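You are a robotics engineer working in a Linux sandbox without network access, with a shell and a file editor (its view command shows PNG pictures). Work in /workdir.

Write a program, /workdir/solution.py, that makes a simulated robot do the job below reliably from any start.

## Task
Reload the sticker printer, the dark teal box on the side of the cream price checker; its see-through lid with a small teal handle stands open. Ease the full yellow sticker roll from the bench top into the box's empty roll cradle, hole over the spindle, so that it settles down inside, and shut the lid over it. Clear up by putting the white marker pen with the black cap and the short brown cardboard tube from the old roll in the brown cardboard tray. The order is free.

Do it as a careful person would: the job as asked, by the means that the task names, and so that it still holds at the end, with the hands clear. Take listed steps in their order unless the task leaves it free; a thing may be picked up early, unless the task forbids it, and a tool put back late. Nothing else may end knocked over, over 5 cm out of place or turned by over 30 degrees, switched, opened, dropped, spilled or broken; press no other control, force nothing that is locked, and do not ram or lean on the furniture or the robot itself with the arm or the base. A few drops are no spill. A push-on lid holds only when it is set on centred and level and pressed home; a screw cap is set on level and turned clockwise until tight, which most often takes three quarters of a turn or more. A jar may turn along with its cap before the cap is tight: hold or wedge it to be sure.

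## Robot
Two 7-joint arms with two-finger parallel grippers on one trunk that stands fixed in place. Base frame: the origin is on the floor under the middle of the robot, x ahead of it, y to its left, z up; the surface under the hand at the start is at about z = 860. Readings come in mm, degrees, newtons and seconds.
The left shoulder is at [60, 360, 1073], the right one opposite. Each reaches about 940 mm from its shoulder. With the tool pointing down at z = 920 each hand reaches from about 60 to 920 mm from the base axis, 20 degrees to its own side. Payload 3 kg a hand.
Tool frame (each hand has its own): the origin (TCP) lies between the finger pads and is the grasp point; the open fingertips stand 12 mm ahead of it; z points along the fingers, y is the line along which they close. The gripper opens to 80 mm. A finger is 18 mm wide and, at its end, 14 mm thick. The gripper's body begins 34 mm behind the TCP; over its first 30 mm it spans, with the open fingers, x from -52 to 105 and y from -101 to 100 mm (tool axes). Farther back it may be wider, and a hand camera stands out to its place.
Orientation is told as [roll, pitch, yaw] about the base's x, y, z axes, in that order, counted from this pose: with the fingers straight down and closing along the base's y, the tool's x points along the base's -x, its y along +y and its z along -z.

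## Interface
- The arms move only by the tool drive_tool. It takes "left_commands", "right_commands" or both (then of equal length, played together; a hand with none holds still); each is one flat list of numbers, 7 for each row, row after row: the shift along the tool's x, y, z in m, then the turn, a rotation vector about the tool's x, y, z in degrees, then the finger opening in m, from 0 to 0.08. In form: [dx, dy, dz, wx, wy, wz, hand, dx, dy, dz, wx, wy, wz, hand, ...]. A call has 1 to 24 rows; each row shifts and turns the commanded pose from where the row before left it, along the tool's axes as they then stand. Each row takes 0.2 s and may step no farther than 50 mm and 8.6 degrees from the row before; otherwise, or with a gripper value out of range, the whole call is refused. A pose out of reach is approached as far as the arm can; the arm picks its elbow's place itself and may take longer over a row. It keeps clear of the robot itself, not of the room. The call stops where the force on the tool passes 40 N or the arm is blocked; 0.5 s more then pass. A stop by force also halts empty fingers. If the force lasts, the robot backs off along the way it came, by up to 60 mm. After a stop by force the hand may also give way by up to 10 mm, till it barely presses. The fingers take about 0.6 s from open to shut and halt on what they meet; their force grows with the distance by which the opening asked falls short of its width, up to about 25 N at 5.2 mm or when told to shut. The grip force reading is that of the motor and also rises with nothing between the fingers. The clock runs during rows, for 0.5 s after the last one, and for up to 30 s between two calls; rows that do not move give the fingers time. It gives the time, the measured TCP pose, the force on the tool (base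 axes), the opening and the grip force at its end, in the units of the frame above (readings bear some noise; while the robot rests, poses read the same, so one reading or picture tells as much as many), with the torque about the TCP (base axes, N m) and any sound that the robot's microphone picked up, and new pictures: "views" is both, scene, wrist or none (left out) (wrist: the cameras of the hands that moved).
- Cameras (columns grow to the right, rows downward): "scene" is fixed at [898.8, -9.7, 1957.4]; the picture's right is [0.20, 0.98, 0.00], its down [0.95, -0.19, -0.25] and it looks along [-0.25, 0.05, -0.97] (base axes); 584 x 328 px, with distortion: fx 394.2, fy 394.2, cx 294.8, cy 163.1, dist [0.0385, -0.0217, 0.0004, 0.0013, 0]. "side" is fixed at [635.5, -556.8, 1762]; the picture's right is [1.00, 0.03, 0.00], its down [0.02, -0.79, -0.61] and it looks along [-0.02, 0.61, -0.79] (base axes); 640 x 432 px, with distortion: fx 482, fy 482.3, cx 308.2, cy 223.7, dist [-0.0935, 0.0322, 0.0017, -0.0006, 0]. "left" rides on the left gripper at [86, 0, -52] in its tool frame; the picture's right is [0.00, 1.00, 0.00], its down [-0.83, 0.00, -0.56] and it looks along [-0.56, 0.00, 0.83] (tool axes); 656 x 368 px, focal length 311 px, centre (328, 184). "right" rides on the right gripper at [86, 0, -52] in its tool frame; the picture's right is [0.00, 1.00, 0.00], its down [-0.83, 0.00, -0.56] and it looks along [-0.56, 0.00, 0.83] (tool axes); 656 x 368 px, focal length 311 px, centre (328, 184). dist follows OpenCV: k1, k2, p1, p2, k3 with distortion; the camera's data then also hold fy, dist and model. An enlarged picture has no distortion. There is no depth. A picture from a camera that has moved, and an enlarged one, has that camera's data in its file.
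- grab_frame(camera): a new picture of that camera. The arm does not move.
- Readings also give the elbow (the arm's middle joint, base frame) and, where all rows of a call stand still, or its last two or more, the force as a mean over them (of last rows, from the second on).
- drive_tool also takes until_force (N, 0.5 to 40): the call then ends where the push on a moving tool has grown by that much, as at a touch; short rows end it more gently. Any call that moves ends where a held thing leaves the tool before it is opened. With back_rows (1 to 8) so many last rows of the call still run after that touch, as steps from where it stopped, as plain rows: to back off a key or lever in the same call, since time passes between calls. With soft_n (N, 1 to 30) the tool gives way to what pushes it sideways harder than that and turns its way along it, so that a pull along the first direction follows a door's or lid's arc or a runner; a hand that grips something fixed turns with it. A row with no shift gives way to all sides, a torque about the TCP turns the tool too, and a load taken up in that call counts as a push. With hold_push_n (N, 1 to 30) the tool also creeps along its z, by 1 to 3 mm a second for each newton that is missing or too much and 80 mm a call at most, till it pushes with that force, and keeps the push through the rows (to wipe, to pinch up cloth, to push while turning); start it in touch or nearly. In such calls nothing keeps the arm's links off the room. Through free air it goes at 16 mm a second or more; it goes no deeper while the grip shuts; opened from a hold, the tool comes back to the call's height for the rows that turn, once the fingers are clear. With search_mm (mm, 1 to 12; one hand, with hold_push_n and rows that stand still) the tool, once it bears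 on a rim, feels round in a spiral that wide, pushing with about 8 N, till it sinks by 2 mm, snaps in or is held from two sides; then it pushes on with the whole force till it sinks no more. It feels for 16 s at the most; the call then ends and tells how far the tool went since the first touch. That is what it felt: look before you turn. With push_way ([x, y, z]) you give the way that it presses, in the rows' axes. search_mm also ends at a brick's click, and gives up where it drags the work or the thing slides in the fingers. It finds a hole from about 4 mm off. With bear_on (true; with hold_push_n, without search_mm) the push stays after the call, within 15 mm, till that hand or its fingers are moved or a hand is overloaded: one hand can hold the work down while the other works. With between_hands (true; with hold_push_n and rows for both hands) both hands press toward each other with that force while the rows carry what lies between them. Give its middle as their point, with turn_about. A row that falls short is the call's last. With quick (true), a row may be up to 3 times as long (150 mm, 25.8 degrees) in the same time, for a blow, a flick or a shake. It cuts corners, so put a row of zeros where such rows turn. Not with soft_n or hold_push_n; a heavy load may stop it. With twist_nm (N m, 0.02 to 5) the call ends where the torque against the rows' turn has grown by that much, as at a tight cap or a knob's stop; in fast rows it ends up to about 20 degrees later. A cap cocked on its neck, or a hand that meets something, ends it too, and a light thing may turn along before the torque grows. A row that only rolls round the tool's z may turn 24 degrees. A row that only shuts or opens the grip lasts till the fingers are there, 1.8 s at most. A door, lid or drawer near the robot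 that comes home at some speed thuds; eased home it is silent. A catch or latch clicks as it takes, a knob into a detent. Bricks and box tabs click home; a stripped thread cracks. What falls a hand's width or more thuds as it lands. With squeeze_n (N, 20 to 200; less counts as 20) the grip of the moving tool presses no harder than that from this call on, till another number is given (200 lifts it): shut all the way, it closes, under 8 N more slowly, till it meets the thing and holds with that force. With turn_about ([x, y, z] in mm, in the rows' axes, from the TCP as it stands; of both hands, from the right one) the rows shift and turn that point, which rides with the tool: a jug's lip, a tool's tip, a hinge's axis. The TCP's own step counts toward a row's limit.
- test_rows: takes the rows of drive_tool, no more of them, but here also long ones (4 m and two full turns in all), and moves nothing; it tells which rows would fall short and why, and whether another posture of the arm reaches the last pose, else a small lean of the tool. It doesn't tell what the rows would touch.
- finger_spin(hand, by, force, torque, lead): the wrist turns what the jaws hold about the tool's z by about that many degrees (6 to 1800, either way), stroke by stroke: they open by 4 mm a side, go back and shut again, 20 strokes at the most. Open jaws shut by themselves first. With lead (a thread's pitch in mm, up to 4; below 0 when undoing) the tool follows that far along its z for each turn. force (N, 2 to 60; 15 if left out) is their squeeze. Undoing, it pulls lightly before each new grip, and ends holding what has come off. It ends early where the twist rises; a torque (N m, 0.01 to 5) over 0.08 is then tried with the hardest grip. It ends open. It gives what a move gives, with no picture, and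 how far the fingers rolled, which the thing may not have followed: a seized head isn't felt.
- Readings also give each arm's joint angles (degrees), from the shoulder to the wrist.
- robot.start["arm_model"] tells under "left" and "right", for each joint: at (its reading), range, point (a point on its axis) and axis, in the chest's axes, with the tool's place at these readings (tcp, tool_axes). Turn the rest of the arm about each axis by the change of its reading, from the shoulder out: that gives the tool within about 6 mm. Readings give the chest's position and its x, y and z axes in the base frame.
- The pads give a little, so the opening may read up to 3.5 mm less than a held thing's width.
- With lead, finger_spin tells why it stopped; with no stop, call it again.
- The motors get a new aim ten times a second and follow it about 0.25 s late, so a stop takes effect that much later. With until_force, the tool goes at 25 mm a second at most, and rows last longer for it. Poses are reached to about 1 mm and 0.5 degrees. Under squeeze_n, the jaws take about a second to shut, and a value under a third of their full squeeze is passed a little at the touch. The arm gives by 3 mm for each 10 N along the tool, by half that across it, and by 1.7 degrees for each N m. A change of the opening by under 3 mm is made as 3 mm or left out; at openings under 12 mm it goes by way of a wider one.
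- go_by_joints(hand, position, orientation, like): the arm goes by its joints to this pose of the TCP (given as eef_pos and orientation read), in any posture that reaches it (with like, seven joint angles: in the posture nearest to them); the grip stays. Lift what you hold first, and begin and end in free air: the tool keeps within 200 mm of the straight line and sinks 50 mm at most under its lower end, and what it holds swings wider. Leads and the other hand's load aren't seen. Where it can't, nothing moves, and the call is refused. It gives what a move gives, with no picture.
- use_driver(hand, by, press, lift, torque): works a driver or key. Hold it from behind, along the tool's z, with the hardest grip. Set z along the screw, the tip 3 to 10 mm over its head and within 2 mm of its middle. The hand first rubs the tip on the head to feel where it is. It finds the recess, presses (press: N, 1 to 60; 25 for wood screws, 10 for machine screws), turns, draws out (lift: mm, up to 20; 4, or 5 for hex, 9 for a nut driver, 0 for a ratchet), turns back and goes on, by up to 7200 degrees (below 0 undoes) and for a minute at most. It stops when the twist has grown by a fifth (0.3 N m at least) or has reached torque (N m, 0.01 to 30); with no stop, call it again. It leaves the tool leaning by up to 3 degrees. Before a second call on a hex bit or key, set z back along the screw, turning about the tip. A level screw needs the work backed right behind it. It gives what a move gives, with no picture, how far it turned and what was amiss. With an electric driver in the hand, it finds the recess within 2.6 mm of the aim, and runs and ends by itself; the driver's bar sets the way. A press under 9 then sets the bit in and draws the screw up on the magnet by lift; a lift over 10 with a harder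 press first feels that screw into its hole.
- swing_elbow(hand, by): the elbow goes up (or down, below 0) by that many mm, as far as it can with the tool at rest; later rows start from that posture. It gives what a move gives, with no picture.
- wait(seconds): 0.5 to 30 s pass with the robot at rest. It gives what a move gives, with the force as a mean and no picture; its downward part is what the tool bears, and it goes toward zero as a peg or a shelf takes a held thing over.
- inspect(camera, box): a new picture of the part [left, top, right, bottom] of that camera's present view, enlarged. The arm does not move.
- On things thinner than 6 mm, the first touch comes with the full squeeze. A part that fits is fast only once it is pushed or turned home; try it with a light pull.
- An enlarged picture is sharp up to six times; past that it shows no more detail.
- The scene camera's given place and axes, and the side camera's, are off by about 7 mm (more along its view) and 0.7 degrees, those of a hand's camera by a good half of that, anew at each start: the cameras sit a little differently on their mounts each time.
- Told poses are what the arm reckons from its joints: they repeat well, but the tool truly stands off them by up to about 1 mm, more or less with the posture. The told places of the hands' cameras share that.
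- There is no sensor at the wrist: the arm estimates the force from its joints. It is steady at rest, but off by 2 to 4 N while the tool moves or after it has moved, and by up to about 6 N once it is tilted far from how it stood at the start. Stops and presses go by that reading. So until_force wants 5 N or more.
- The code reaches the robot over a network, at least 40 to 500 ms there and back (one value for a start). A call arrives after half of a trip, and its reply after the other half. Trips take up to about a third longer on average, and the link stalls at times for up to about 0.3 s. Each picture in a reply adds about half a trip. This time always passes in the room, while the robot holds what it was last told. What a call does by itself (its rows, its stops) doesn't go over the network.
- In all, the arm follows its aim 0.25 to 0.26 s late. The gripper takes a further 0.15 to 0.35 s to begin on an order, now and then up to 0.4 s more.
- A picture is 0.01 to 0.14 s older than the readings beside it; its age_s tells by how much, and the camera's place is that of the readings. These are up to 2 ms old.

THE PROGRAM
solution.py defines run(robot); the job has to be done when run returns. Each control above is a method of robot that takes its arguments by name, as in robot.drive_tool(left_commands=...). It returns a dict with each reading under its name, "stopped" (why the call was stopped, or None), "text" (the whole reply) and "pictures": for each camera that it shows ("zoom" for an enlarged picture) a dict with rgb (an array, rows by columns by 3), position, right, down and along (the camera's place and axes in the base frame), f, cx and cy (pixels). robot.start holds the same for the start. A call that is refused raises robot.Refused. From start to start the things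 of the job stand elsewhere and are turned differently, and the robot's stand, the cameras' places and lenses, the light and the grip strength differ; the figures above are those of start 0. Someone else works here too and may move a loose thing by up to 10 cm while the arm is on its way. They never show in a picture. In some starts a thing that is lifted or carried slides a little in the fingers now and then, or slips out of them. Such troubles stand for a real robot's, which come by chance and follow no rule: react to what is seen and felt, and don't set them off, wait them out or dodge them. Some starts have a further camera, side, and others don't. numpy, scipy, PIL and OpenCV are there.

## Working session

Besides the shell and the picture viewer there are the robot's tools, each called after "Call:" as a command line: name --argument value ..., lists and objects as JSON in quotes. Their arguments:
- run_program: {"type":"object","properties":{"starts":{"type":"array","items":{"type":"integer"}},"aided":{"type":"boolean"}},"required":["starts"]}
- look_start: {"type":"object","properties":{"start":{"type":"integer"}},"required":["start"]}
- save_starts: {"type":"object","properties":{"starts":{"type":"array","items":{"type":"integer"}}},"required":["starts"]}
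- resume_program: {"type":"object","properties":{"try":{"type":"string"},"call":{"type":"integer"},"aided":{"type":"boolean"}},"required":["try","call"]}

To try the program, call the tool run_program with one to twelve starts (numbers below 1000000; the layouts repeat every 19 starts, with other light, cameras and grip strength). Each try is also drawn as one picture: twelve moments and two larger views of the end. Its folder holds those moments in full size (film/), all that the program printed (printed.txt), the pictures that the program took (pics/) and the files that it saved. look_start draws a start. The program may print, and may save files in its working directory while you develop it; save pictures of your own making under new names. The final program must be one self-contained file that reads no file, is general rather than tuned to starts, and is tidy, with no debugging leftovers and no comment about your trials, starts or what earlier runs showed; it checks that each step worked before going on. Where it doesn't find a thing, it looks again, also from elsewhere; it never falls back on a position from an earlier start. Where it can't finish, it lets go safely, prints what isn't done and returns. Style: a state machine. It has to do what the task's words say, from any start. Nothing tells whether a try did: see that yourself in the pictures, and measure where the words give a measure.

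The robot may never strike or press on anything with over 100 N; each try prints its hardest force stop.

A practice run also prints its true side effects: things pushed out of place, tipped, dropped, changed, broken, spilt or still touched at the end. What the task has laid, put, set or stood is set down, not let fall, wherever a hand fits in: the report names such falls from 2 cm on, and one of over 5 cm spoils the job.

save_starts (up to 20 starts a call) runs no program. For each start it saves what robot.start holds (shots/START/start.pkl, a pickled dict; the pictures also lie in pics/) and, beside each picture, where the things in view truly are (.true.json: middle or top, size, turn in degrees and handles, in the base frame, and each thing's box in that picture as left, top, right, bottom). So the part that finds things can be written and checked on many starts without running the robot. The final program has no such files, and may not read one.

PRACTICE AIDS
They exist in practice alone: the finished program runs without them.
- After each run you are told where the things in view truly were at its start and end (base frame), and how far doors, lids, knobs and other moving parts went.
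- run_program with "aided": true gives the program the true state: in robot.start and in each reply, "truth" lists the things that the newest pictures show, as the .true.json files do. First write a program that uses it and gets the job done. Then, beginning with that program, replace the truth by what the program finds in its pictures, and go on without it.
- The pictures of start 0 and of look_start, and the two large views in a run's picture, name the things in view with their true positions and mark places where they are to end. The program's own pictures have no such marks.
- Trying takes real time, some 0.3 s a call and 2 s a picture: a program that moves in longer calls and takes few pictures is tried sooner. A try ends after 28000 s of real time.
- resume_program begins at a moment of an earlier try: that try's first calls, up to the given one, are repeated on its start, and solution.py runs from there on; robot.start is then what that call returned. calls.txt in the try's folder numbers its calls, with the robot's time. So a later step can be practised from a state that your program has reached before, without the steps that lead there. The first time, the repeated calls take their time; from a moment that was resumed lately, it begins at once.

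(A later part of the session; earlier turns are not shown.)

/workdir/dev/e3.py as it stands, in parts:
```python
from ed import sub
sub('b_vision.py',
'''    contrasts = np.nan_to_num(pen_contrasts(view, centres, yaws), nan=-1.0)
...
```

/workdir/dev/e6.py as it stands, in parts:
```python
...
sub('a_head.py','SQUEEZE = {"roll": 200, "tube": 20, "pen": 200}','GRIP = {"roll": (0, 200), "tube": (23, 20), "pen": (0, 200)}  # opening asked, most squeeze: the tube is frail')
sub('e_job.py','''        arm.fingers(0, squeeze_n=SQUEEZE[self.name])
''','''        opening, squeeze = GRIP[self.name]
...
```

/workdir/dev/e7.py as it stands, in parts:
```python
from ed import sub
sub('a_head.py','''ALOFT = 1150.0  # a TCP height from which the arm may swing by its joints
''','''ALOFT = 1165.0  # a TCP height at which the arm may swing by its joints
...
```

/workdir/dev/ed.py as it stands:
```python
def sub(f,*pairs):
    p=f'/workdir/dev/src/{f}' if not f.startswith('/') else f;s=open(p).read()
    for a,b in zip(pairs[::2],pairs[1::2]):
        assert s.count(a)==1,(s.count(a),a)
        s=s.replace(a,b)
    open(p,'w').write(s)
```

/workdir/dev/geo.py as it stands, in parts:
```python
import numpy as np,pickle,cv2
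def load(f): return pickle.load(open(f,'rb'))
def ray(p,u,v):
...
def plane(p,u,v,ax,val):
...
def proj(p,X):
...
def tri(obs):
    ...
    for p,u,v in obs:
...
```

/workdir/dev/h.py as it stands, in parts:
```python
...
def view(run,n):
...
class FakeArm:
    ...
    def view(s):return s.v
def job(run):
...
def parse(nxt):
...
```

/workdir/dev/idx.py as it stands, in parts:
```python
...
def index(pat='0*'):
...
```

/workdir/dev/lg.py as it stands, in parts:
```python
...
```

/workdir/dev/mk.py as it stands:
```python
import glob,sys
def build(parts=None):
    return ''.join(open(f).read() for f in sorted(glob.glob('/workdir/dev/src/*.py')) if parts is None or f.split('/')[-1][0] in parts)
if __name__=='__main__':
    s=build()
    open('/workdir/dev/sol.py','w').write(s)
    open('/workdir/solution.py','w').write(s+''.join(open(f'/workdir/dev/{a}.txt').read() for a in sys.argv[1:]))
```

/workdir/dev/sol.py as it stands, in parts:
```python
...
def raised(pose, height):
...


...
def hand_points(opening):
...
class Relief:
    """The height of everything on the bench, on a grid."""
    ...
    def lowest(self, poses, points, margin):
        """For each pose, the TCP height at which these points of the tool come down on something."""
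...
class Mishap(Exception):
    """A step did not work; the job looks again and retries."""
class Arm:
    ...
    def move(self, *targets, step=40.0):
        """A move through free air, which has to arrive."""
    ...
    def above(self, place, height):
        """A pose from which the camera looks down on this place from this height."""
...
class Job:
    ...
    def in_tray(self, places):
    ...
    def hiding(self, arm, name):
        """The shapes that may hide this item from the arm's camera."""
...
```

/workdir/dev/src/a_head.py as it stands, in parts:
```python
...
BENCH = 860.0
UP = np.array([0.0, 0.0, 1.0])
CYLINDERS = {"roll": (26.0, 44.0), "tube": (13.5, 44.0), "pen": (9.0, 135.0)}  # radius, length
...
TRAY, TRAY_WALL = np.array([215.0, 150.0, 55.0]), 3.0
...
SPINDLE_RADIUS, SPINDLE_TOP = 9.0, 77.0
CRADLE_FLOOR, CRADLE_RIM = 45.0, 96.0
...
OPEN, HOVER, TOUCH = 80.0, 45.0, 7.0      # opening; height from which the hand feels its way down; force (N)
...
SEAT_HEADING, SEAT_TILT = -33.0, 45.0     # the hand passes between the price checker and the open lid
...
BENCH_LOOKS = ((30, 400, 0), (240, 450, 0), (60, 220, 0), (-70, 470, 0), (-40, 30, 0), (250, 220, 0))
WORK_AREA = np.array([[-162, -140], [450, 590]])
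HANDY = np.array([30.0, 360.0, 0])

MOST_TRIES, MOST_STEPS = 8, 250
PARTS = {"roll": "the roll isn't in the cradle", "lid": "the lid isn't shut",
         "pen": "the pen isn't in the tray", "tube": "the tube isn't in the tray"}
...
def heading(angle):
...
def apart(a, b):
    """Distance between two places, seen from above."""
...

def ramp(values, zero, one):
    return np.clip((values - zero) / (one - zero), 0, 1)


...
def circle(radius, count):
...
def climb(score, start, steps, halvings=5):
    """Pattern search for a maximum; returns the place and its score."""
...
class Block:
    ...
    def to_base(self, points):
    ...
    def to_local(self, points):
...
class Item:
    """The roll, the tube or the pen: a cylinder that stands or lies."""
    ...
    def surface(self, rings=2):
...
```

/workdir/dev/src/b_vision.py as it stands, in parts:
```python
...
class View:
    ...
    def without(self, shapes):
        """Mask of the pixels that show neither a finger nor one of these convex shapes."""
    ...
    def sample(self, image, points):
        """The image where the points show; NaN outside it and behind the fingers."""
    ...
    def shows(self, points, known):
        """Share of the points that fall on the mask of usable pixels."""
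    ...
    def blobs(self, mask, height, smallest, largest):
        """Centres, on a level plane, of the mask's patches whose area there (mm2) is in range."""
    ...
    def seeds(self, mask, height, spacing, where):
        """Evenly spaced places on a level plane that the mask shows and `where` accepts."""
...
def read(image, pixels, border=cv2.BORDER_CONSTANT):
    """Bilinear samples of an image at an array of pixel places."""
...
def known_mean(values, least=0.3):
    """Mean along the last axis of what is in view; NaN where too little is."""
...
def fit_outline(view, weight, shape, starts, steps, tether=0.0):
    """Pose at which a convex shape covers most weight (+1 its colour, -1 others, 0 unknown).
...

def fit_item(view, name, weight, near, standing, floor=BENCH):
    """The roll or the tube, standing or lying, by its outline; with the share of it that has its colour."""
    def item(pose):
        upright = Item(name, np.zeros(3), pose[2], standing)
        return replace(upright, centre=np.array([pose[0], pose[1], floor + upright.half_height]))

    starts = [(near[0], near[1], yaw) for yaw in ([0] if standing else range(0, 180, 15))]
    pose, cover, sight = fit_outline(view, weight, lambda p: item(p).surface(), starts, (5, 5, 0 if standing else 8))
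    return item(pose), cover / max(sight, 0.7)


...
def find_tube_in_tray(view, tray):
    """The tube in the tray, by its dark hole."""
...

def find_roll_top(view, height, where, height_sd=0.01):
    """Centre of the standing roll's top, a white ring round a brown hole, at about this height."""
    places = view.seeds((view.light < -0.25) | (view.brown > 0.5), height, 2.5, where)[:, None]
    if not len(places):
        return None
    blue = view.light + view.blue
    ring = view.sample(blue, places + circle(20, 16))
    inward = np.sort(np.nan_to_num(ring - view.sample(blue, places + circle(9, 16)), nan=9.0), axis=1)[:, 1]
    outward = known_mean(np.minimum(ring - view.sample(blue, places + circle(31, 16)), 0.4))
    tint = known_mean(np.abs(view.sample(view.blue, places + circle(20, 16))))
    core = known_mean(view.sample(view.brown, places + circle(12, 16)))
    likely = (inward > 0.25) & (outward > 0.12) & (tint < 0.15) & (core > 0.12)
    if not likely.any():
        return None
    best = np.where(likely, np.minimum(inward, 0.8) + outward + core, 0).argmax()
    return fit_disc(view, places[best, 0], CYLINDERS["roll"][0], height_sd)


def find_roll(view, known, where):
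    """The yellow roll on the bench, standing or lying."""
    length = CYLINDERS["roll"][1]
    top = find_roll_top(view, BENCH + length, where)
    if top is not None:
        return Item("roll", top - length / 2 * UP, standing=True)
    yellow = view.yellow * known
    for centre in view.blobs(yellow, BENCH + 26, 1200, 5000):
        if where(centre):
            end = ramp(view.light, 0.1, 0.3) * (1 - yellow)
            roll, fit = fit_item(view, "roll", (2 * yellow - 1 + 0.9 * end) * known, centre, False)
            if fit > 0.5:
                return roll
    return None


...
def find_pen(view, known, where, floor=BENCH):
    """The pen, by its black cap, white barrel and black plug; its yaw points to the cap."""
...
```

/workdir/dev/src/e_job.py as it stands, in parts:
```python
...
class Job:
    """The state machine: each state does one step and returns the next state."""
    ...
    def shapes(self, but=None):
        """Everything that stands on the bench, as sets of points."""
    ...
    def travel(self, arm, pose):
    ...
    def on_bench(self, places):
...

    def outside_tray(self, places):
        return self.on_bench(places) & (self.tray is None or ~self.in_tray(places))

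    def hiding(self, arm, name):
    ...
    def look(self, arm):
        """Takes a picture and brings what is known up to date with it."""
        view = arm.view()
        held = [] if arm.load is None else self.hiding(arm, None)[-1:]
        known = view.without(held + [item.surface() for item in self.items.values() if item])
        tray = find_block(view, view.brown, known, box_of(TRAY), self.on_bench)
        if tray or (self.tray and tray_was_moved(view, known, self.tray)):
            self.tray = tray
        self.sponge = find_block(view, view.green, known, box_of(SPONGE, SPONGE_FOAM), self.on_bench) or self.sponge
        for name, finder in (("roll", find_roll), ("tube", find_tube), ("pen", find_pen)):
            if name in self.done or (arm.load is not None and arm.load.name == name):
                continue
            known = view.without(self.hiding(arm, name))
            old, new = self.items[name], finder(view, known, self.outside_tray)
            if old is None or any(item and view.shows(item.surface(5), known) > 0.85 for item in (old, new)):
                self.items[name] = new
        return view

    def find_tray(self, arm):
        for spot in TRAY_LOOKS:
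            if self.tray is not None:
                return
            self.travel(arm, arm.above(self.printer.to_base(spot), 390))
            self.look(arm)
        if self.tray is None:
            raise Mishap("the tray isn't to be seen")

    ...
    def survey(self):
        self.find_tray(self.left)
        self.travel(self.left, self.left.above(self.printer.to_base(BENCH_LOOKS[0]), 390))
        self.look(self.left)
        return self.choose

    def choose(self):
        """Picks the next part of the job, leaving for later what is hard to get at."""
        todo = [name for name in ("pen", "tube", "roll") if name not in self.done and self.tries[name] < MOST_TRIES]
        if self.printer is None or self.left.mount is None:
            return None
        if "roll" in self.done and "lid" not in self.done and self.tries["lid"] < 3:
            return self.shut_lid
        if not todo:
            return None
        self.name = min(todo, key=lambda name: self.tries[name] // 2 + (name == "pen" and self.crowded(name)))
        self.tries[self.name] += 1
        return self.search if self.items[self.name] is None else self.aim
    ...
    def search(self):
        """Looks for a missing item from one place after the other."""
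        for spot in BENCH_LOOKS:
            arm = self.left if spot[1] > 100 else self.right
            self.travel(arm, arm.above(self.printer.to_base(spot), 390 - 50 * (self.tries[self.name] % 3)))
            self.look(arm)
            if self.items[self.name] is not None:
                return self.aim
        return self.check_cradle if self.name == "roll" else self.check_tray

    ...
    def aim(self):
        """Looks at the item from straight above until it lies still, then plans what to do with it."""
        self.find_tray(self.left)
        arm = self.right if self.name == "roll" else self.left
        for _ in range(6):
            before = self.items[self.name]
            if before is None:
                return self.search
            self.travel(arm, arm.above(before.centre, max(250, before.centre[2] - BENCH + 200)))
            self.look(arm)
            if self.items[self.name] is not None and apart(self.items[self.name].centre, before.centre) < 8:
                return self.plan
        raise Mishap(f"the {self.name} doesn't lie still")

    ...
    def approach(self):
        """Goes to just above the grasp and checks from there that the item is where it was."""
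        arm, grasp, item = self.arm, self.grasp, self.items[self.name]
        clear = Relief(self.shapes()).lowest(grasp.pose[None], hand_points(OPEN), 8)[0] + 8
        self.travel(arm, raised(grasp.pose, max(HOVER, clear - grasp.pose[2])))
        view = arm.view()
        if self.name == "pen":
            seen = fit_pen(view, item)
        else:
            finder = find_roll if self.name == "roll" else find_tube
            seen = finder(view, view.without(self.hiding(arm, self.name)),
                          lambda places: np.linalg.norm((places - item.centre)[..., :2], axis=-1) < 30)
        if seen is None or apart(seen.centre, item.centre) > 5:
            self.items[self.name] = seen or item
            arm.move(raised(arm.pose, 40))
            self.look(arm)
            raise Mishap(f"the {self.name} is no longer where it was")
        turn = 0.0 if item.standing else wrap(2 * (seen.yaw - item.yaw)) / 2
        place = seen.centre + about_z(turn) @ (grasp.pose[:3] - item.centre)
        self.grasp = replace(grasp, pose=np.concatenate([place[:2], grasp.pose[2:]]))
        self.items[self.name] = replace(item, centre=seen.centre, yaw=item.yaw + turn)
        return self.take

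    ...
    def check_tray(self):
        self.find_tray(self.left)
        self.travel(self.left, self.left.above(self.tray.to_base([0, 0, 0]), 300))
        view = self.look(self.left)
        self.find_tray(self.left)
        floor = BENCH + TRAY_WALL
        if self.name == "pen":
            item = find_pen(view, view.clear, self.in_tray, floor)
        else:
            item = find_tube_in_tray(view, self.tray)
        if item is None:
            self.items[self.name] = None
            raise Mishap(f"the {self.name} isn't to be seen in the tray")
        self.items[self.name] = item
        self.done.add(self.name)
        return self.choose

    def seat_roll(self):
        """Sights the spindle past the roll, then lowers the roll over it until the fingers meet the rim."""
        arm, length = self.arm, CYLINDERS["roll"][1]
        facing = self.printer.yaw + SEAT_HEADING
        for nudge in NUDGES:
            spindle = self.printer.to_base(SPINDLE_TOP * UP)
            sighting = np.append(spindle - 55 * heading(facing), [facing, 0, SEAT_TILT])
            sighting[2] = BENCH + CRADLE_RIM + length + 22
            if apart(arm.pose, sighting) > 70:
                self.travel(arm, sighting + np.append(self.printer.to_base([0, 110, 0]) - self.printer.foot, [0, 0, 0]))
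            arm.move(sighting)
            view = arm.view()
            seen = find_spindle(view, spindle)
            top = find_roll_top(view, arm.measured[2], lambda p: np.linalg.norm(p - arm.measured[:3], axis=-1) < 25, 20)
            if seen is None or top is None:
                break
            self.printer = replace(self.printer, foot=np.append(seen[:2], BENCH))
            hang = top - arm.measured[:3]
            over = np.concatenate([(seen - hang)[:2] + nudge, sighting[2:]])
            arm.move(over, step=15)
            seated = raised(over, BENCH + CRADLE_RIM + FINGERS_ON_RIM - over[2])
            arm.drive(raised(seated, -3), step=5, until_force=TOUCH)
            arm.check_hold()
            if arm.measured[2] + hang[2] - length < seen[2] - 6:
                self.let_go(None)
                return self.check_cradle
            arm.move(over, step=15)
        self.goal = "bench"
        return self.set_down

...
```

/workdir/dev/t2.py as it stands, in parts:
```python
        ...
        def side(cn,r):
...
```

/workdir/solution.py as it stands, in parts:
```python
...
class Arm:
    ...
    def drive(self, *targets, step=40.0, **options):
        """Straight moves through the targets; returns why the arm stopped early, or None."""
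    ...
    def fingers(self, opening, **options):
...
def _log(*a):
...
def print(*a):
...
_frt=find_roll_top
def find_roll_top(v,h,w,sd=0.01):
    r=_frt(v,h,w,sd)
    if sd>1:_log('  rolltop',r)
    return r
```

```bash
cd /workdir/dev; python3 - <<'EOF'
from ed import sub
s=open('src/b_vision.py').read()
i=s.index('def fit_item(');j=s.index('def find_roll_top(')
new='''def fit_lying(view, name, weight, near, floor=BENCH):
    """The roll or the tube on its side, by its outline; with the share of it that has its colour."""
    def item(pose):
        return Item(name, np.array([pose[0], pose[1], floor + CYLINDERS[name][0]]), pose[2])

    starts = [(near[0], near[1], yaw) for yaw in range(0, 180, 15)]
    pose, cover, sight = fit_outline(view, weight, lambda p: item(p).surface(), starts, (5, 5, 8))
    return item(pose), cover / max(sight, 0.7)


def find_standing_tube(view, known, where, floor=BENCH):
    """The tube by its rim: a thin brown ring that is brighter than its inside all the way round."""
    radius, length = CYLINDERS["tube"]
    near_brown = cv2.dilate(view.brown * known, np.ones((65, 65), np.uint8))
    places = view.seeds(near_brown, floor + length, 1.2, where)[:, None]
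    if not len(places):
        return None
    glow = np.log(view.rgb[..., 0])

    def ring(centres, inset):
        return view.sample(glow, centres + circle(radius - inset, 16))

    rim = np.fmax(ring(places, 0.3), ring(places, 1.3))
    inward = np.sort(np.nan_to_num(rim - ring(places, 4), nan=9.0), axis=1)[:, 1]
    tint = known_mean(view.sample(view.red, places + circle(radius - 0.8, 16)), 0.8)
    score = np.where((tint > 0.1) & (known_mean(rim - ring(places, -3)) > -0.2), inward, 0)
    if score.max() < 0.27:
        return None
    top, _ = climb(lambda centre: known_mean(ring(centre, 0.8) - ring(centre, 3)), places[score.argmax(), 0], (0.6, 0.6, 0), 3)
    return Item("tube", top - length / 2 * UP, standing=True)


def find_tube(view, known, where):
    """The brown tube on the bench, standing or lying."""
    tube = find_standing_tube(view, known, where)
    if tube is not None:
        return tube
    brown = view.brown * known
    fits = [fit_lying(view, "tube", (2 * brown - 1) * known, centre)
            for centre in view.blobs(brown, BENCH + 14, 500, 2500)[:6] if where(centre)]
    tube, fit = max(fits, key=lambda found: found[1], default=(None, 0))
    return tube if fit > 0.55 else None


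'''
s=s[:i]+new+s[j:]
open('src/b_vision.py','w').write(s)
sub('b_vision.py','view.seeds((view.light < -0.25) | (view.brown > 0.5), height, 2.5, where)','view.seeds(view.clear, height, 2.5, where)',
'fit_item(view, "roll", (2 * yellow - 1 + 0.9 * end) * known, centre, False)','fit_lying(view, "roll", (2 * yellow - 1 + 0.9 * end) * known, centre)')
sub('e_job.py','find_tube_in_tray(view, self.tray)','find_standing_tube(view, view.clear, self.in_tray, floor)')
EOF
time python3 t7.py
```

```text
1 R1 pen [-0.2  5.8  0.8] False sight true 0.66 found 0.5
1 Rr1 pen [-0.8  3.8  0.6] False sight true 0.95 found 0.94
1 Ltube1 pen [0.3 5.1 0.9] False sight true 1.0 found 1.0
1 Ltube2 pen [-43.   -3.6 -13.4] False sight true 0.45 found 0.47
2 R0 tube [0.5 9.4 0. ] False sight true 0.85 found 0.85
2 R1 tube [-0.7  3.5  0. ] True sight true 1.0 found 1.0
2 R1 pen [ -1.3 -39.3  -2.2] False sight true 0.58 found 0.8
2 Rr2 roll [-11.9  -8.9   0. ] True sight true 1.0 found 1.0
2 Rr2 pen [-175.1 -107.6   -8.6] False sight true 0.0 found 0.74
9 Rr2 tube [0.9 9.5 0. ] False sight true 0.71 found 0.79
9 L2 tube [-8.5  6.5  0. ] False sight true 0.72 found 0.51
9 Lpen2 pen [ 1.1  3.4 -0.2] False sight true 1.0 found 1.0
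10 R1 tube [0.3 3.7 0. ] True sight true 1.0 found 1.0
10 Rr1 tube [-5.2 11.4  0. ] False sight true 0.78 found 0.71
10 L0 pen [-0.8  8.9  0.5] False sight true 1.0 found 1.0
12 R0 tube [ 0.5 12.6  0. ] False sight true 0.7 found 0.61
12 R1 tube [-2.5 -2.9  0. ] True sight true 1.0 found 1.0
12 Rr1 tube [-6.1  5.6  0. ] False sight true 0.92 found 0.92
12 L0 pen [-6.3 -1.6 -0.1] False sight true 0.85 found 0.84
18 R0 tube [ 0.7 -6.2  0. ] True sight true 1.0 found 1.0
18 L1 pen [-40.9   4.8   1.5] False sight true 0.35 found 0.6
18 Ltube1 pen [-38.    4.8   1.4] False sight true 0.6 found 0.8
roll 30 [[-1.4, -0.9, -0.1, 0.8, 2.6], [-2.2, -1.9, -0.5, 0.8, 2.2], [0.0, 0.0, 0.0, 0.0, 0.0]]
tube 30 [[-1.3, -0.8, 0.2, 0.8, 1.3], [-2.1, -1.1, 0.2, 1.6, 2.2], [0.0, 0.0, 0.0, 0.0, 0.0]]
pen 25 [[-2.2, -1.3, 0.4, 1.6, 2.8], [-0.7, 0.5, 1.1, 3.0, 3.4], [-2.5, -0.8, 0.0, 0.8, 1.1]]
tray 66 [[-6.7, -1.2, -0.3, 0.8, 2.1], [-2.9, -1.3, -0.2, 1.2, 7.0], [-1.5, -0.4, 0.0, 0.4, 2.2]]
penc 45 [[0.9, 1.1, 1.4, 1.6, 1.8], [0.2, 0.5, 0.9, 1.1, 1.2], [0.2, 0.5, 0.6, 0.8, 1.1], [0.7, 1.0, 1.4, 1.6, 1.8], [0.5, 0.8, 1.3, 1.5, 1.6]]
real	0m57.374s
user	0m55.253s
sys	0m1.450s
```

```bash
cd /workdir/dev; python3 - <<'EOF'
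from ed import sub
s=open('src/b_vision.py').read()
i=s.index('def fit_lying(');j=s.index('def find_standing_tube(')
s=s[:i]+'''def fit_item(view, name, weight, near, standing):
    """The roll or the tube on the bench, by its outline; with the share of it that has its colour."""
    height = BENCH + Item(name, np.zeros(3), standing=standing).half_height

    def item(pose):
        return Item(name, np.array([pose[0], pose[1], height]), pose[2], standing)

    starts = [(near[0], near[1], yaw) for yaw in ([0] if standing else range(0, 180, 15))]
    pose, cover, sight = fit_outline(view, weight, lambda p: item(p).surface(), starts, (5, 5, 0 if standing else 8))
    return item(pose), cover / max(sight, 0.7)


'''+s[j:]
open('src/b_vision.py','w').write(s)
sub('b_vision.py','''    fits = [fit_lying(view, "tube", (2 * brown - 1) * known, centre)
            for centre in view.blobs(brown, BENCH + 14, 500, 2500)[:6] if where(centre)]
''','''    fits = [fit_item(view, "tube", (2 * brown - 1) * known, centre, standing) for standing in (True, False)
            for centre in view.blobs(brown, BENCH + 20, 500, 3500)[:6] if where(centre)]
''','fit_lying(view, "roll", (2 * yellow - 1 + 0.9 * end) * known, centre)','fit_item(view, "roll", (2 * yellow - 1 + 0.9 * end) * known, centre, False)')
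EOF
cat > t23.py <<'EOF'
"replay all looks: compare new finders with logged knowledge"
from h import *
from idx import *
import sys,time
pr={};T=0;N=0
for run,n,arm,state,name,nxt in index(sys.argv[1] if len(sys.argv)>1 else '0*'):
    if run[:3] in('008','012','013') or 'know' not in nxt: continue
    if run=='014_start39' and n>14 or run=='014_start48' and n>28: continue
    if run not in pr: pr[run]=job(run)
    j=pr[run];v=view(run,n);it,j.tray=parse(nxt);j.items=it
    for k,fn in(('roll',find_roll),('tube',find_tube)):
        if state in('set_down','approach') and name==k and state=='set_down': continue
        old=it[k];known=v.without(j.hiding(FakeArm(v),k))
        t0=time.time();new=fn(v,known,j.outside_tray);T+=time.time()-t0;N+=1
        sight=old and v.shows(old.surface(5),known)
        if old is not None and j.tray and j.in_tray(old.centre): old=None
        if new is None and (old is None or sight<0.85): continue
        if new is not None and old is not None and apart(new.centre,old.centre)<4 and new.standing==old.standing: continue
        print(run,n,state,name,k,'old',old and old.centre[:2],sight and round(sight,2),'new',new and (new.centre[:2],new.standing,round(v.shows(new.surface(5),known),2)))
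print(T/N)
EOF
(time python3 t7.py | grep tube) 2>&1 & python3 t23.py; wait
```

```text
1 Ltube1 pen [0.3 5.1 0.9] False sight true 1.0 found 1.0
1 Ltube2 pen [-43.   -3.6 -13.4] False sight true 0.45 found 0.47
2 R0 tube [0.5 9.4 0. ] False sight true 0.85 found 0.85
2 R1 tube [-0.7  3.5  0. ] True sight true 1.0 found 1.0
9 Rr2 tube [0.9 9.4 0. ] False sight true 0.71 found 0.79
10 R1 tube [0.3 3.7 0. ] True sight true 1.0 found 1.0
10 Rr1 tube [-5.1 11.2  0. ] False sight true 0.78 found 0.71
12 R0 tube [ 0.5 12.8  0. ] False sight true 0.7 found 0.61
12 R1 tube [-2.5 -2.9  0. ] True sight true 1.0 found 1.0
18 R0 tube [ 0.7 -6.2  0. ] True sight true 1.0 found 1.0
18 Ltube1 pen [-38.    4.8   1.4] False sight true 0.6 found 0.8
tube 33 [[-2.4, -1.2, 0.2, 0.8, 1.3], [-2.1, -1.1, 0.2, 1.6, 2.2], [0.0, 0.0, 0.0, 0.0, 0.0]]

real	1m18.410s
user	0m54.735s
sys	0m1.471s
009_start3 6 aim tube roll old [737.   52.8] 0.72 new (array([739.2,  64.6]), False, 0.7)
009_start9 4 survey None tube old [745.3 222.9] 0.86 new (array([737.8, 231. ]), False, 0.76)
009_start9 10 aim tube roll old [718.   -9.6] 0.61 new (array([721.9,   0.3]), False, 0.6)
010_start11 11 approach pen roll old [720.5 110.3] 0.89 new None
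010_start11 14 aim tube roll old [720.5 110.3] 0.7 new (array([720.2, 119.6]), False, 0.67)
010_start16 16 aim pen tube old [877.3  79.3] 1.0 new (array([879.8, 131.1]), True, 1.0)
010_start17 6 aim pen tube old [737.4 224.5] 0.72 new (array([728.9, 221. ]), False, 0.67)
011_start27 7 approach pen roll old [724.6  84.9] 0.6 new (array([726. ,  99.8]), False, 0.55)
014_start27 7 approach pen roll old [724.9  85.2] 0.6 new (array([726.9, 103. ]), False, 0.56)
014_start39 10 aim tube tube old None None new (array([811. ,  95.9]), True, 1.0)
014_start39 12 aim tube tube old None None new (array([811.3,  95.9]), True, 1.0)
014_start39 14 aim tube tube old None None new (array([811. ,  95.7]), True, 1.0)
014_start47 10 aim tube roll old [720.2  -9.2] 0.57 new (array([719.5,   1.2]), False, 0.6)
0.13625719764663857
```

```bash
cd /workdir/dev; python3 lg.py 010_start16 "STATE set_down" 400 | grep -v "STATE\| mv" | cut -c1-200 | head -40; grep -h -o "tray (array(\[[^)]*), [-0-9.]*" ../runs/0{09,10,11,14}*/log.txt | head -0; python3 - <<'EOF'
from h import *
from idx import *
import collections
D=collections.defaultdict(list)
for run,n,arm,state,name,nxt in index():
    if 'know' in nxt:
        t=parse(nxt)[1]
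        D[run].append(t and t.foot[:2])
for r,l in D.items():
    a=np.array([x for x in l if x is not None])
    if len(a) and (np.ptp(a,axis=0).max()>8 or any(x is None for x in l[1:])): print(r,np.ptp(a,axis=0),sum(x is None for x in l))
EOF
```

```text
 pic 8 l [874.3 78.6 945.5 -29.7 0.2 30.3]
 know {roll: ([574.5, 86.8, 882.0], 0, S), tube: None, pen: ([862.4, 214.6, 869.0], 348, L)} tray (([898.7, 102.2]), -0.8) sp [607.2 -38.8]
 pic 9 l [857.4 110.5 1068.1 -12.1 0.2 34.3]
 know {roll: ([574.5, 86.8, 882.0], 0, S), tube: ([874.3, 78.5, 885.0], 8, np.S_), pen: ([862.8, 215.6, 869.0], 348, L)} tray (([899.3, 101.3]), 0.0) sp [607.2 -38.8]
 know {roll: ([574.5, 86.8, 882.0], 0, S), tube: ([877.3, 79.3, 885.0], 0, S), pen: ([862.8, 215.6, 869.0], 348, L)} tray (([899.3, 101.3]), 0.0) sp [607.2 -38.8]
 pic 10 r [543.1 69.7 1020 28.5 -0.2 32 ]
 know {roll: ([574.8, 87.2, 882.0], 0, S), tube: ([877.3, 79.3, 885.0], 0, S), pen: ([862.8, 215.6, 869.0], 348, L)} tray (([899.3, 101.3]), 0.0) sp [610.7 -39.9]
 plan right cradle (([574.8, 87.2, 905.5, 40 , 0 , 45 ]), opening=(74.0), (roll, centre=([-16.6, -0 , 16.6]), axis=([0.7, 0 , -0.7])), cost=(1.6))
 pic 11 r [574.7 86.8 950.9 39.9 0.1 45.1]
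 know {roll: ([574.1, 86.9, 882.0], 0, S), tube: ([877.3, 79.3, 885.0], 0, S), pen: ([862.8, 215.6, 869.0], 348, L)} tray (([899.3, 101.3]), 0.0) sp [610.7 -39.9]
 pic 12 r [622.1 -242.3 1022.6 -33.4 0.1 44.9]
 rolltop [621 -241.7 1021.8]
 printer (foot=([666.8, -273.7, 860 ]), yaw=-0.3)
 pic 13 r [641 -256.9 1071.4 -33.4 0 44.9]
 rolltop [667.4 -272.8 951.9]
 pic 14 l [821.7 220.2 1019.7 -7.1 0.2 34 ]
 know {roll: None, tube: ([877.3, 79.3, 885.0], 0, S), pen: ([864.1, 213.7, 869.0], 348, L)} tray (([899.3, 101.3]), 0.0) sp [610.7 -39.9]
 plan left tray (([813.3, 224.6, 879.7, -12.2, -8 , 40 ]), opening=(30.0), (pen, centre=([33 , -0 , 41.6]), axis=([0.8, -0 , 0.6])), cost=(27.9))
 pic 15 l [813.8 223.8 925.8 -12.4 -8 40 ]
 know {roll: None, tube: ([877.3, 79.3, 885.0], 0, S), pen: ([863.5, 212.8, 869.0], 348, L)} tray (([899.3, 101.3]), 0.0) sp [610.7 -39.9]
!! take: the hand met something on its way down to the pen
 pic 16 l [822.5 218.3 1018.2 -7.1 0.1 34 ]
 know {roll: None, tube: ([877.3, 79.3, 885.0], 0, S), pen: ([864.3, 214.0, 869.0], 348, L)} tray None sp [610.7 -39.9]
 pic 17 l [869 109 1158.9 -12.1 0.1 33.7]
 know {roll: None, tube: ([877.3, 79.3, 885.0], 0, S), pen: ([863.5, 215.4, 869.0], 348, L)} tray (([901.9, 75 ]), -0.4) sp [610.7 -39.9]
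 plan left tray (([812.6, 226.1, 877.7, -21.9, -4 , 25 ]), opening=(42.0), (pen, centre=([43.4, -0 , 29.9]), axis=([0.9, -0 , 0.4])), cost=(15.4))
 pic 18 l [813.5 226.8 923.7 -22 -4 25 ]
 know {roll: None, tube: ([877.3, 79.3, 885.0], 0, S), pen: ([865.2, 212.7, 869.0], 348, L)} tray (([901.9, 75 ]), -0.4) sp [610.7 -39.9]
 pic 19 l [831 100.1 946.4 14.8 0.3 15 ]
 know {roll: None, tube: ([877.3, 79.3, 885.0], 0, S), pen: None} tray (([901.9, 75 ]), -0.4) sp [610.7 -39.9]
 pic 20 l [862.8 84.7 1069.6 -13 -0 34 ]
 know {roll: None, tube: ([877.3, 79.3, 885.0], 0, S), pen: ([878.0, 112.3, 872.0], 15, L)} tray (([901.8, 77.6]), -0.4) sp [610.7 -39.9]
 know {roll: None, tube: ([877.3, 79.3, 885.0], 0, S), pen: ([875.1, 114.1, 872.0], 14, L)} tray (([901.8, 77.6]), -0.4) sp [610.7 -39.9]
!! The job is done.

008_start0 [11.9  1.1] 0
010_start16 [ 3.2 27.2] 1
```

```bash
cd /workdir/dev; python3 - <<'EOF'
from ed import sub
sub('b_vision.py',
'def find_roll_top(view, height, where, height_sd=0.01):','def find_roll_top(view, known, where, height, height_sd=0.01):',
'view.seeds(view.clear, height, 2.5, where)','view.seeds(known, height, 2.5, where)',
'find_roll_top(view, BENCH + length, where)','find_roll_top(view, known, where, BENCH + length)')
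sub('e_job.py',
'''    def outside_tray(self, places):
        return self.on_bench(places) & (self.tray is None or ~self.in_tray(places))
''','''    def loose(self, places):
        """Whether these places are on the open bench."""
        beside = (np.abs(self.printer.to_local(places)[..., :2] - PRINTER_MIDDLE) > PRINTER_HALF).any(axis=-1)
        return self.on_bench(places) & beside & (self.tray is None or ~self.in_tray(places))
''',
'''            if name in self.done or (arm.load is not None and arm.load.name == name):
                continue
            known = view.without(self.hiding(arm, name))
            old, new = self.items[name], finder(view, known, self.outside_tray)
            if old is None or any(item and view.shows(item.surface(5), known) > 0.85 for item in (old, new)):
                self.items[name] = new
        return view
''','''            if name in self.done:
                self.items[name] = self.find_packed(view, name) or self.items[name]
            elif arm.load is None or arm.load.name != name:
                known = view.without(self.hiding(arm, name))
                old, new = self.items[name], finder(view, known, self.loose)
                if old is None or any(item and view.shows(item.surface(5), known) > 0.85 for item in (old, new)):
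                    self.items[name] = new
        return view

    def look_at(self, arm, place, height):
        """Looks down on a place, from higher up where the hand would not be clear of what stands there."""
        pose = arm.above(place, height)
        clear = Relief(self.shapes()).lowest(pose[None], hand_points(OPEN), 14)[0] + 25
        self.travel(arm, raised(pose, max(clear - pose[2], 0)))
        return self.look(arm)

    def find_packed(self, view, name):
        """The pen or the tube in the tray."""
        if self.tray is None or name == "roll":
            return None
        finder = find_pen if name == "pen" else find_standing_tube
        return finder(view, view.clear, self.in_tray, BENCH + TRAY_WALL)
''',
'''            self.travel(arm, arm.above(self.printer.to_base(spot), 390))
            self.look(arm)
        if self.tray is None:''','''            self.look_at(arm, self.printer.to_base(spot), 390)
        if self.tray is None:''',
'''        self.travel(self.left, self.left.above(self.printer.to_base(BENCH_LOOKS[0]), 390))
        self.look(self.left)
''','''        self.look_at(self.left, self.printer.to_base(BENCH_LOOKS[0]), 390)
''',
'''            self.travel(arm, arm.above(self.printer.to_base(spot), 390 - 50 * (self.tries[self.name] % 3)))
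            self.look(arm)
''','''            self.look_at(arm, self.printer.to_base(spot), 390 - 50 * (self.tries[self.name] % 3))
''',
'''            if before is None:
                return self.search
            self.travel(arm, arm.above(before.centre, max(250, before.centre[2] - BENCH + 200)))
            self.look(arm)
''','''            if before is None:
                raise Mishap(f"the {self.name} is gone from its place")
            self.look_at(arm, before.centre, 250 + 15 * (self.tries[self.name] // 2))
''',
'''        self.find_tray(self.left)
        self.travel(self.left, self.left.above(self.tray.to_base([0, 0, 0]), 300))
        view = self.look(self.left)
        self.find_tray(self.left)
        floor = BENCH + TRAY_WALL
        if self.name == "pen":
            item = find_pen(view, view.clear, self.in_tray, floor)
        else:
            item = find_standing_tube(view, view.clear, self.in_tray, floor)
        if item is None:
            self.items[self.name] = None
            raise Mishap(f"the {self.name} isn't to be seen in the tray")
        self.items[self.name] = item
        self.done.add(self.name)
        return self.choose
''','''        for spot in TRAY_CHECKS:
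            self.find_tray(self.left)
            item = self.find_packed(self.look_at(self.left, self.tray.to_base(spot), 300), self.name)
            if item is not None:
                self.items[self.name] = item
                self.done.add(self.name)
                return self.choose
        if self.items[self.name] is not None and not self.loose(self.items[self.name].centre):
            self.items[self.name] = None
        raise Mishap(f"the {self.name} isn't to be seen in the tray")
''',
'''            top = find_roll_top(view, arm.measured[2], lambda p: np.linalg.norm(p - arm.measured[:3], axis=-1) < 25, 20)
''','''            top = find_roll_top(view, view.clear, within(25, arm.measured), arm.measured[2], 20)
''',
'''            seen = finder(view, view.without(self.hiding(arm, self.name)),
                          lambda places: np.linalg.norm((places - item.centre)[..., :2], axis=-1) < 30)
''','''            seen = finder(view, view.without(self.hiding(arm, self.name)), within(30, item.centre))
''',
'''        facing = self.printer.yaw + SEAT_HEADING
        pose = np.append(spindle - 30 * heading(facing) + 135 * UP, [facing, 0, SEAT_TILT])
        if apart(self.right.pose, pose) < 60:
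            self.right.move(pose)
        else:
            self.travel(self.right, pose)
        height = BENCH + CRADLE_FLOOR + CYLINDERS["roll"][1]
        top = find_roll_top(self.right.view(), height, lambda p: np.linalg.norm((p - spindle)[..., :2], axis=-1) < 25, 20)
        if top is None or apart(top, spindle) > 7 or top[2] > height + 13:
            raise Mishap("the roll isn't down in the cradle")
        self.items["roll"] = None
        self.done.add("roll")
        return self.choose
''','''        facing, height = self.printer.yaw + SEAT_HEADING, BENCH + CRADLE_FLOOR + CYLINDERS["roll"][1]
        for back, rise in CRADLE_CHECKS:
            self.go_to_printer(np.append(spindle - back * heading(facing) + rise * UP, [facing, 0, SEAT_TILT]))
            view = self.right.view()
            top = find_roll_top(view, view.clear, within(25, spindle), height, 20)
            if top is not None and apart(top, spindle) < 7 and top[2] < height + 13:
                self.items["roll"] = None
                self.done.add("roll")
                return self.choose
        raise Mishap("the roll isn't down in the cradle")
''',
'''            if apart(arm.pose, sighting) > 70:
                self.travel(arm, sighting + np.append(self.printer.to_base([0, 110, 0]) - self.printer.foot, [0, 0, 0]))
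            arm.move(sighting)
''','''            self.go_to_printer(sighting)
''',
'''    def seat_roll(self):''','''    def go_to_printer(self, pose):
        """Brings the right hand to a pose over the cradle, coming in from the bench's side."""
        if apart(self.right.pose, pose) > 70:
            self.travel(self.right, pose + np.append(110 * heading(self.printer.yaw + 90), [0, 0, 0]))
        self.right.move(pose)

    def seat_roll(self):''')
sub('a_head.py','''def ramp(values''','''def within(radius, centre):
    """A test for places that lie this close to a centre, seen from above."""
    return lambda places: np.linalg.norm(places[..., :2] - centre[:2], axis=-1) < radius


def ramp(values''',
'''HANDY = np''','''PRINTER_MIDDLE, PRINTER_HALF = np.array([44, 3]), np.array([134, 102])
HANDY = np''',
'''
MOST_TRIES''','''TRAY_CHECKS = ((0, 0, 0), (-55, -20, 0), (50, 20, 0))  # in the tray's frame
CRADLE_CHECKS = ((30, 135), (50, 150), (20, 170))      # the TCP behind and above the spindle's top

MOST_TRIES''')
s=open('dbg.txt').read()
s=s.replace('def find_roll_top(v,h,w,sd=0.01):\n    r=_frt(v,h,w,sd)','def find_roll_top(v,k,w,h,sd=0.01):\n    r=_frt(v,k,w,h,sd)')
open('dbg.txt','w').write(s)
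s=open('t23.py').read().replace('j.outside_tray','j.loose');open('t23.py','w').write(s)
EOF
python3 t23.py | tail -22
python3 - <<'EOF'
from h import *
from idx import *
pr={}
for run,n,arm,state,name,nxt in index():
    if run[:3] in('008','012','013'):continue
    if state=='check_cradle':
        j=job(run);v=view(run,n);sp=j.printer.to_base(SPINDLE_TOP*UP);t=find_roll_top(v,v.clear,within(25,sp),949,20);print(t is not None and round(t[2]),end=' ')
    if state=='check_tray' and 'know' in nxt:
        j=Job.__new__(Job);it,j.tray=parse(nxt);r=j.find_packed(view(run,n),name)
        if r is None:print('MISS',run,n,name)
EOF
```

```text
009_start3 6 aim tube roll old [737.   52.8] 0.72 new (array([739.2,  64.6]), False, 0.7)
009_start9 4 survey None tube old [745.3 222.9] 0.86 new (array([737.8, 231. ]), False, 0.76)
009_start9 10 aim tube roll old [718.   -9.6] 0.61 new (array([721.9,   0.3]), False, 0.6)
010_start11 11 approach pen roll old [720.5 110.3] 0.89 new None
010_start11 14 aim tube roll old [720.5 110.3] 0.7 new (array([720.2, 119.6]), False, 0.67)
010_start16 16 aim pen tube old [877.3  79.3] 1.0 new (array([879.8, 131.1]), True, 1.0)
010_start17 6 aim pen tube old [737.4 224.5] 0.72 new (array([728.9, 221. ]), False, 0.67)
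011_start27 7 approach pen roll old [724.6  84.9] 0.6 new (array([726. ,  99.8]), False, 0.55)
014_start27 7 approach pen roll old [724.9  85.2] 0.6 new (array([726.9, 103. ]), False, 0.56)
014_start39 10 aim tube tube old None None new (array([811. ,  95.9]), True, 1.0)
014_start39 12 aim tube tube old None None new (array([811.3,  95.9]), True, 1.0)
014_start39 14 aim tube tube old None None new (array([811. ,  95.7]), True, 1.0)
014_start47 10 aim tube roll old [720.2  -9.2] 0.57 new (array([719.5,   1.2]), False, 0.6)
0.0912152074377633
953 953 953 954 952 953 953 953 952 952 951 952 954 953 952 952 954 951 954 952 954 951 953 952 954 
```

```bash
cd /workdir/dev; python3 - <<'EOF'
from ed import sub
sub('a_head.py','((30, 135), (50, 150), (20, 170))  ','((30, 135), (50, 140), (15, 145))  ')
EOF
ls ../shots | head -30; python3 - <<'EOF'
import pickle,glob
for s in (0,1,2,3,4,5,6,7,8):
    try:
        d=pickle.load(open(f'/workdir/shots/{s}/start.pkl','rb'));print(s,d['left_eef_pos'],d['right_eef_pos'])
    except Exception as e: print(s,e)
EOF
```

```text
0
1
10
11
12
13
14
15
16
17
18
2
3
4
5
6
7
8
9
0 [600.8, 308.4, 1175.4] [555.7, -243.2, 1218.9]
1 [539.5, 222.6, 1192.8] [529.9, -196.7, 1261.4]
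2 [536.8, 220.5, 1261.6] [537.6, -224.4, 1245.9]
3 [549.1, 237.2, 1212.6] [577.4, -322.5, 1278.3]
4 [514.2, 161.7, 1240.6] [480.1, -233.6, 1212.2]
5 [552.1, 155.7, 1188.6] [538.5, -261.3, 1223.9]
6 [509.3, 234.1, 1220.0] [510.0, -226.6, 1211.7]
7 [587.0, 196.6, 1283.0] [583.3, -247.0, 1254.0]
8 [641.5, 238.6, 1221.9] [586.3, -248.5, 1259.4]
```

```bash
cd /workdir/dev; cat > inj.txt <<'EOF'

# ---- fault injection (practice only)
_SC={539:'tube_bench',536:'roll_bench',549:'tube_tray'}
_F=set()
def _sc(self): return _SC.get(int(self.robot.start['left_eef_pos'][0]),'pen_mid')
def _drop(arm,tilt,rise):
    p=raised(arm.pose,rise);arm.drive(p);p=p.copy();p[5]+=tilt;arm.drive(p)
    o=arm.opening;arm.fingers(80);arm.fingers(o);_log('INJECTED drop')
_sd=Job.set_down;_sr=Job.seat_roll;_lg=Job.let_go
def set_down(self):
    s=_sc(self)
    if s=='tube_bench' and self.name=='tube' and s not in _F: _F.add(s);_drop(self.arm,-55,15)
    if s=='pen_mid' and self.name=='pen' and s not in _F: _F.add(s);_drop(self.arm,0,50)
    return _sd(self)
def seat_roll(self):
    s=_sc(self)
    if s=='roll_bench' and s not in _F: _F.add(s);_drop(self.arm,-65,15)
    if s=='pen_mid' and 'r' not in _F: _F.add('r');_drop(self.arm,0,30)
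    return _sr(self)
def let_go(self,landed):
    if _sc(self)=='tube_tray' and self.name=='tube' and 't' not in _F:
        _F.add('t');p=raised(self.arm.pose,60);self.arm.drive(p);p=p.copy();p[5]-=55;self.arm.drive(p);_log('INJECTED tilt')
    return _lg(self,landed)
Job.set_down=set_down;Job.seat_roll=seat_roll;Job.let_go=let_go
MOST_TRIES=4
EOF
python3 mk.py dbg inj; python3 -c "import ast;ast.parse(open('/workdir/solution.py').read())"
```

```text
(no output)
```

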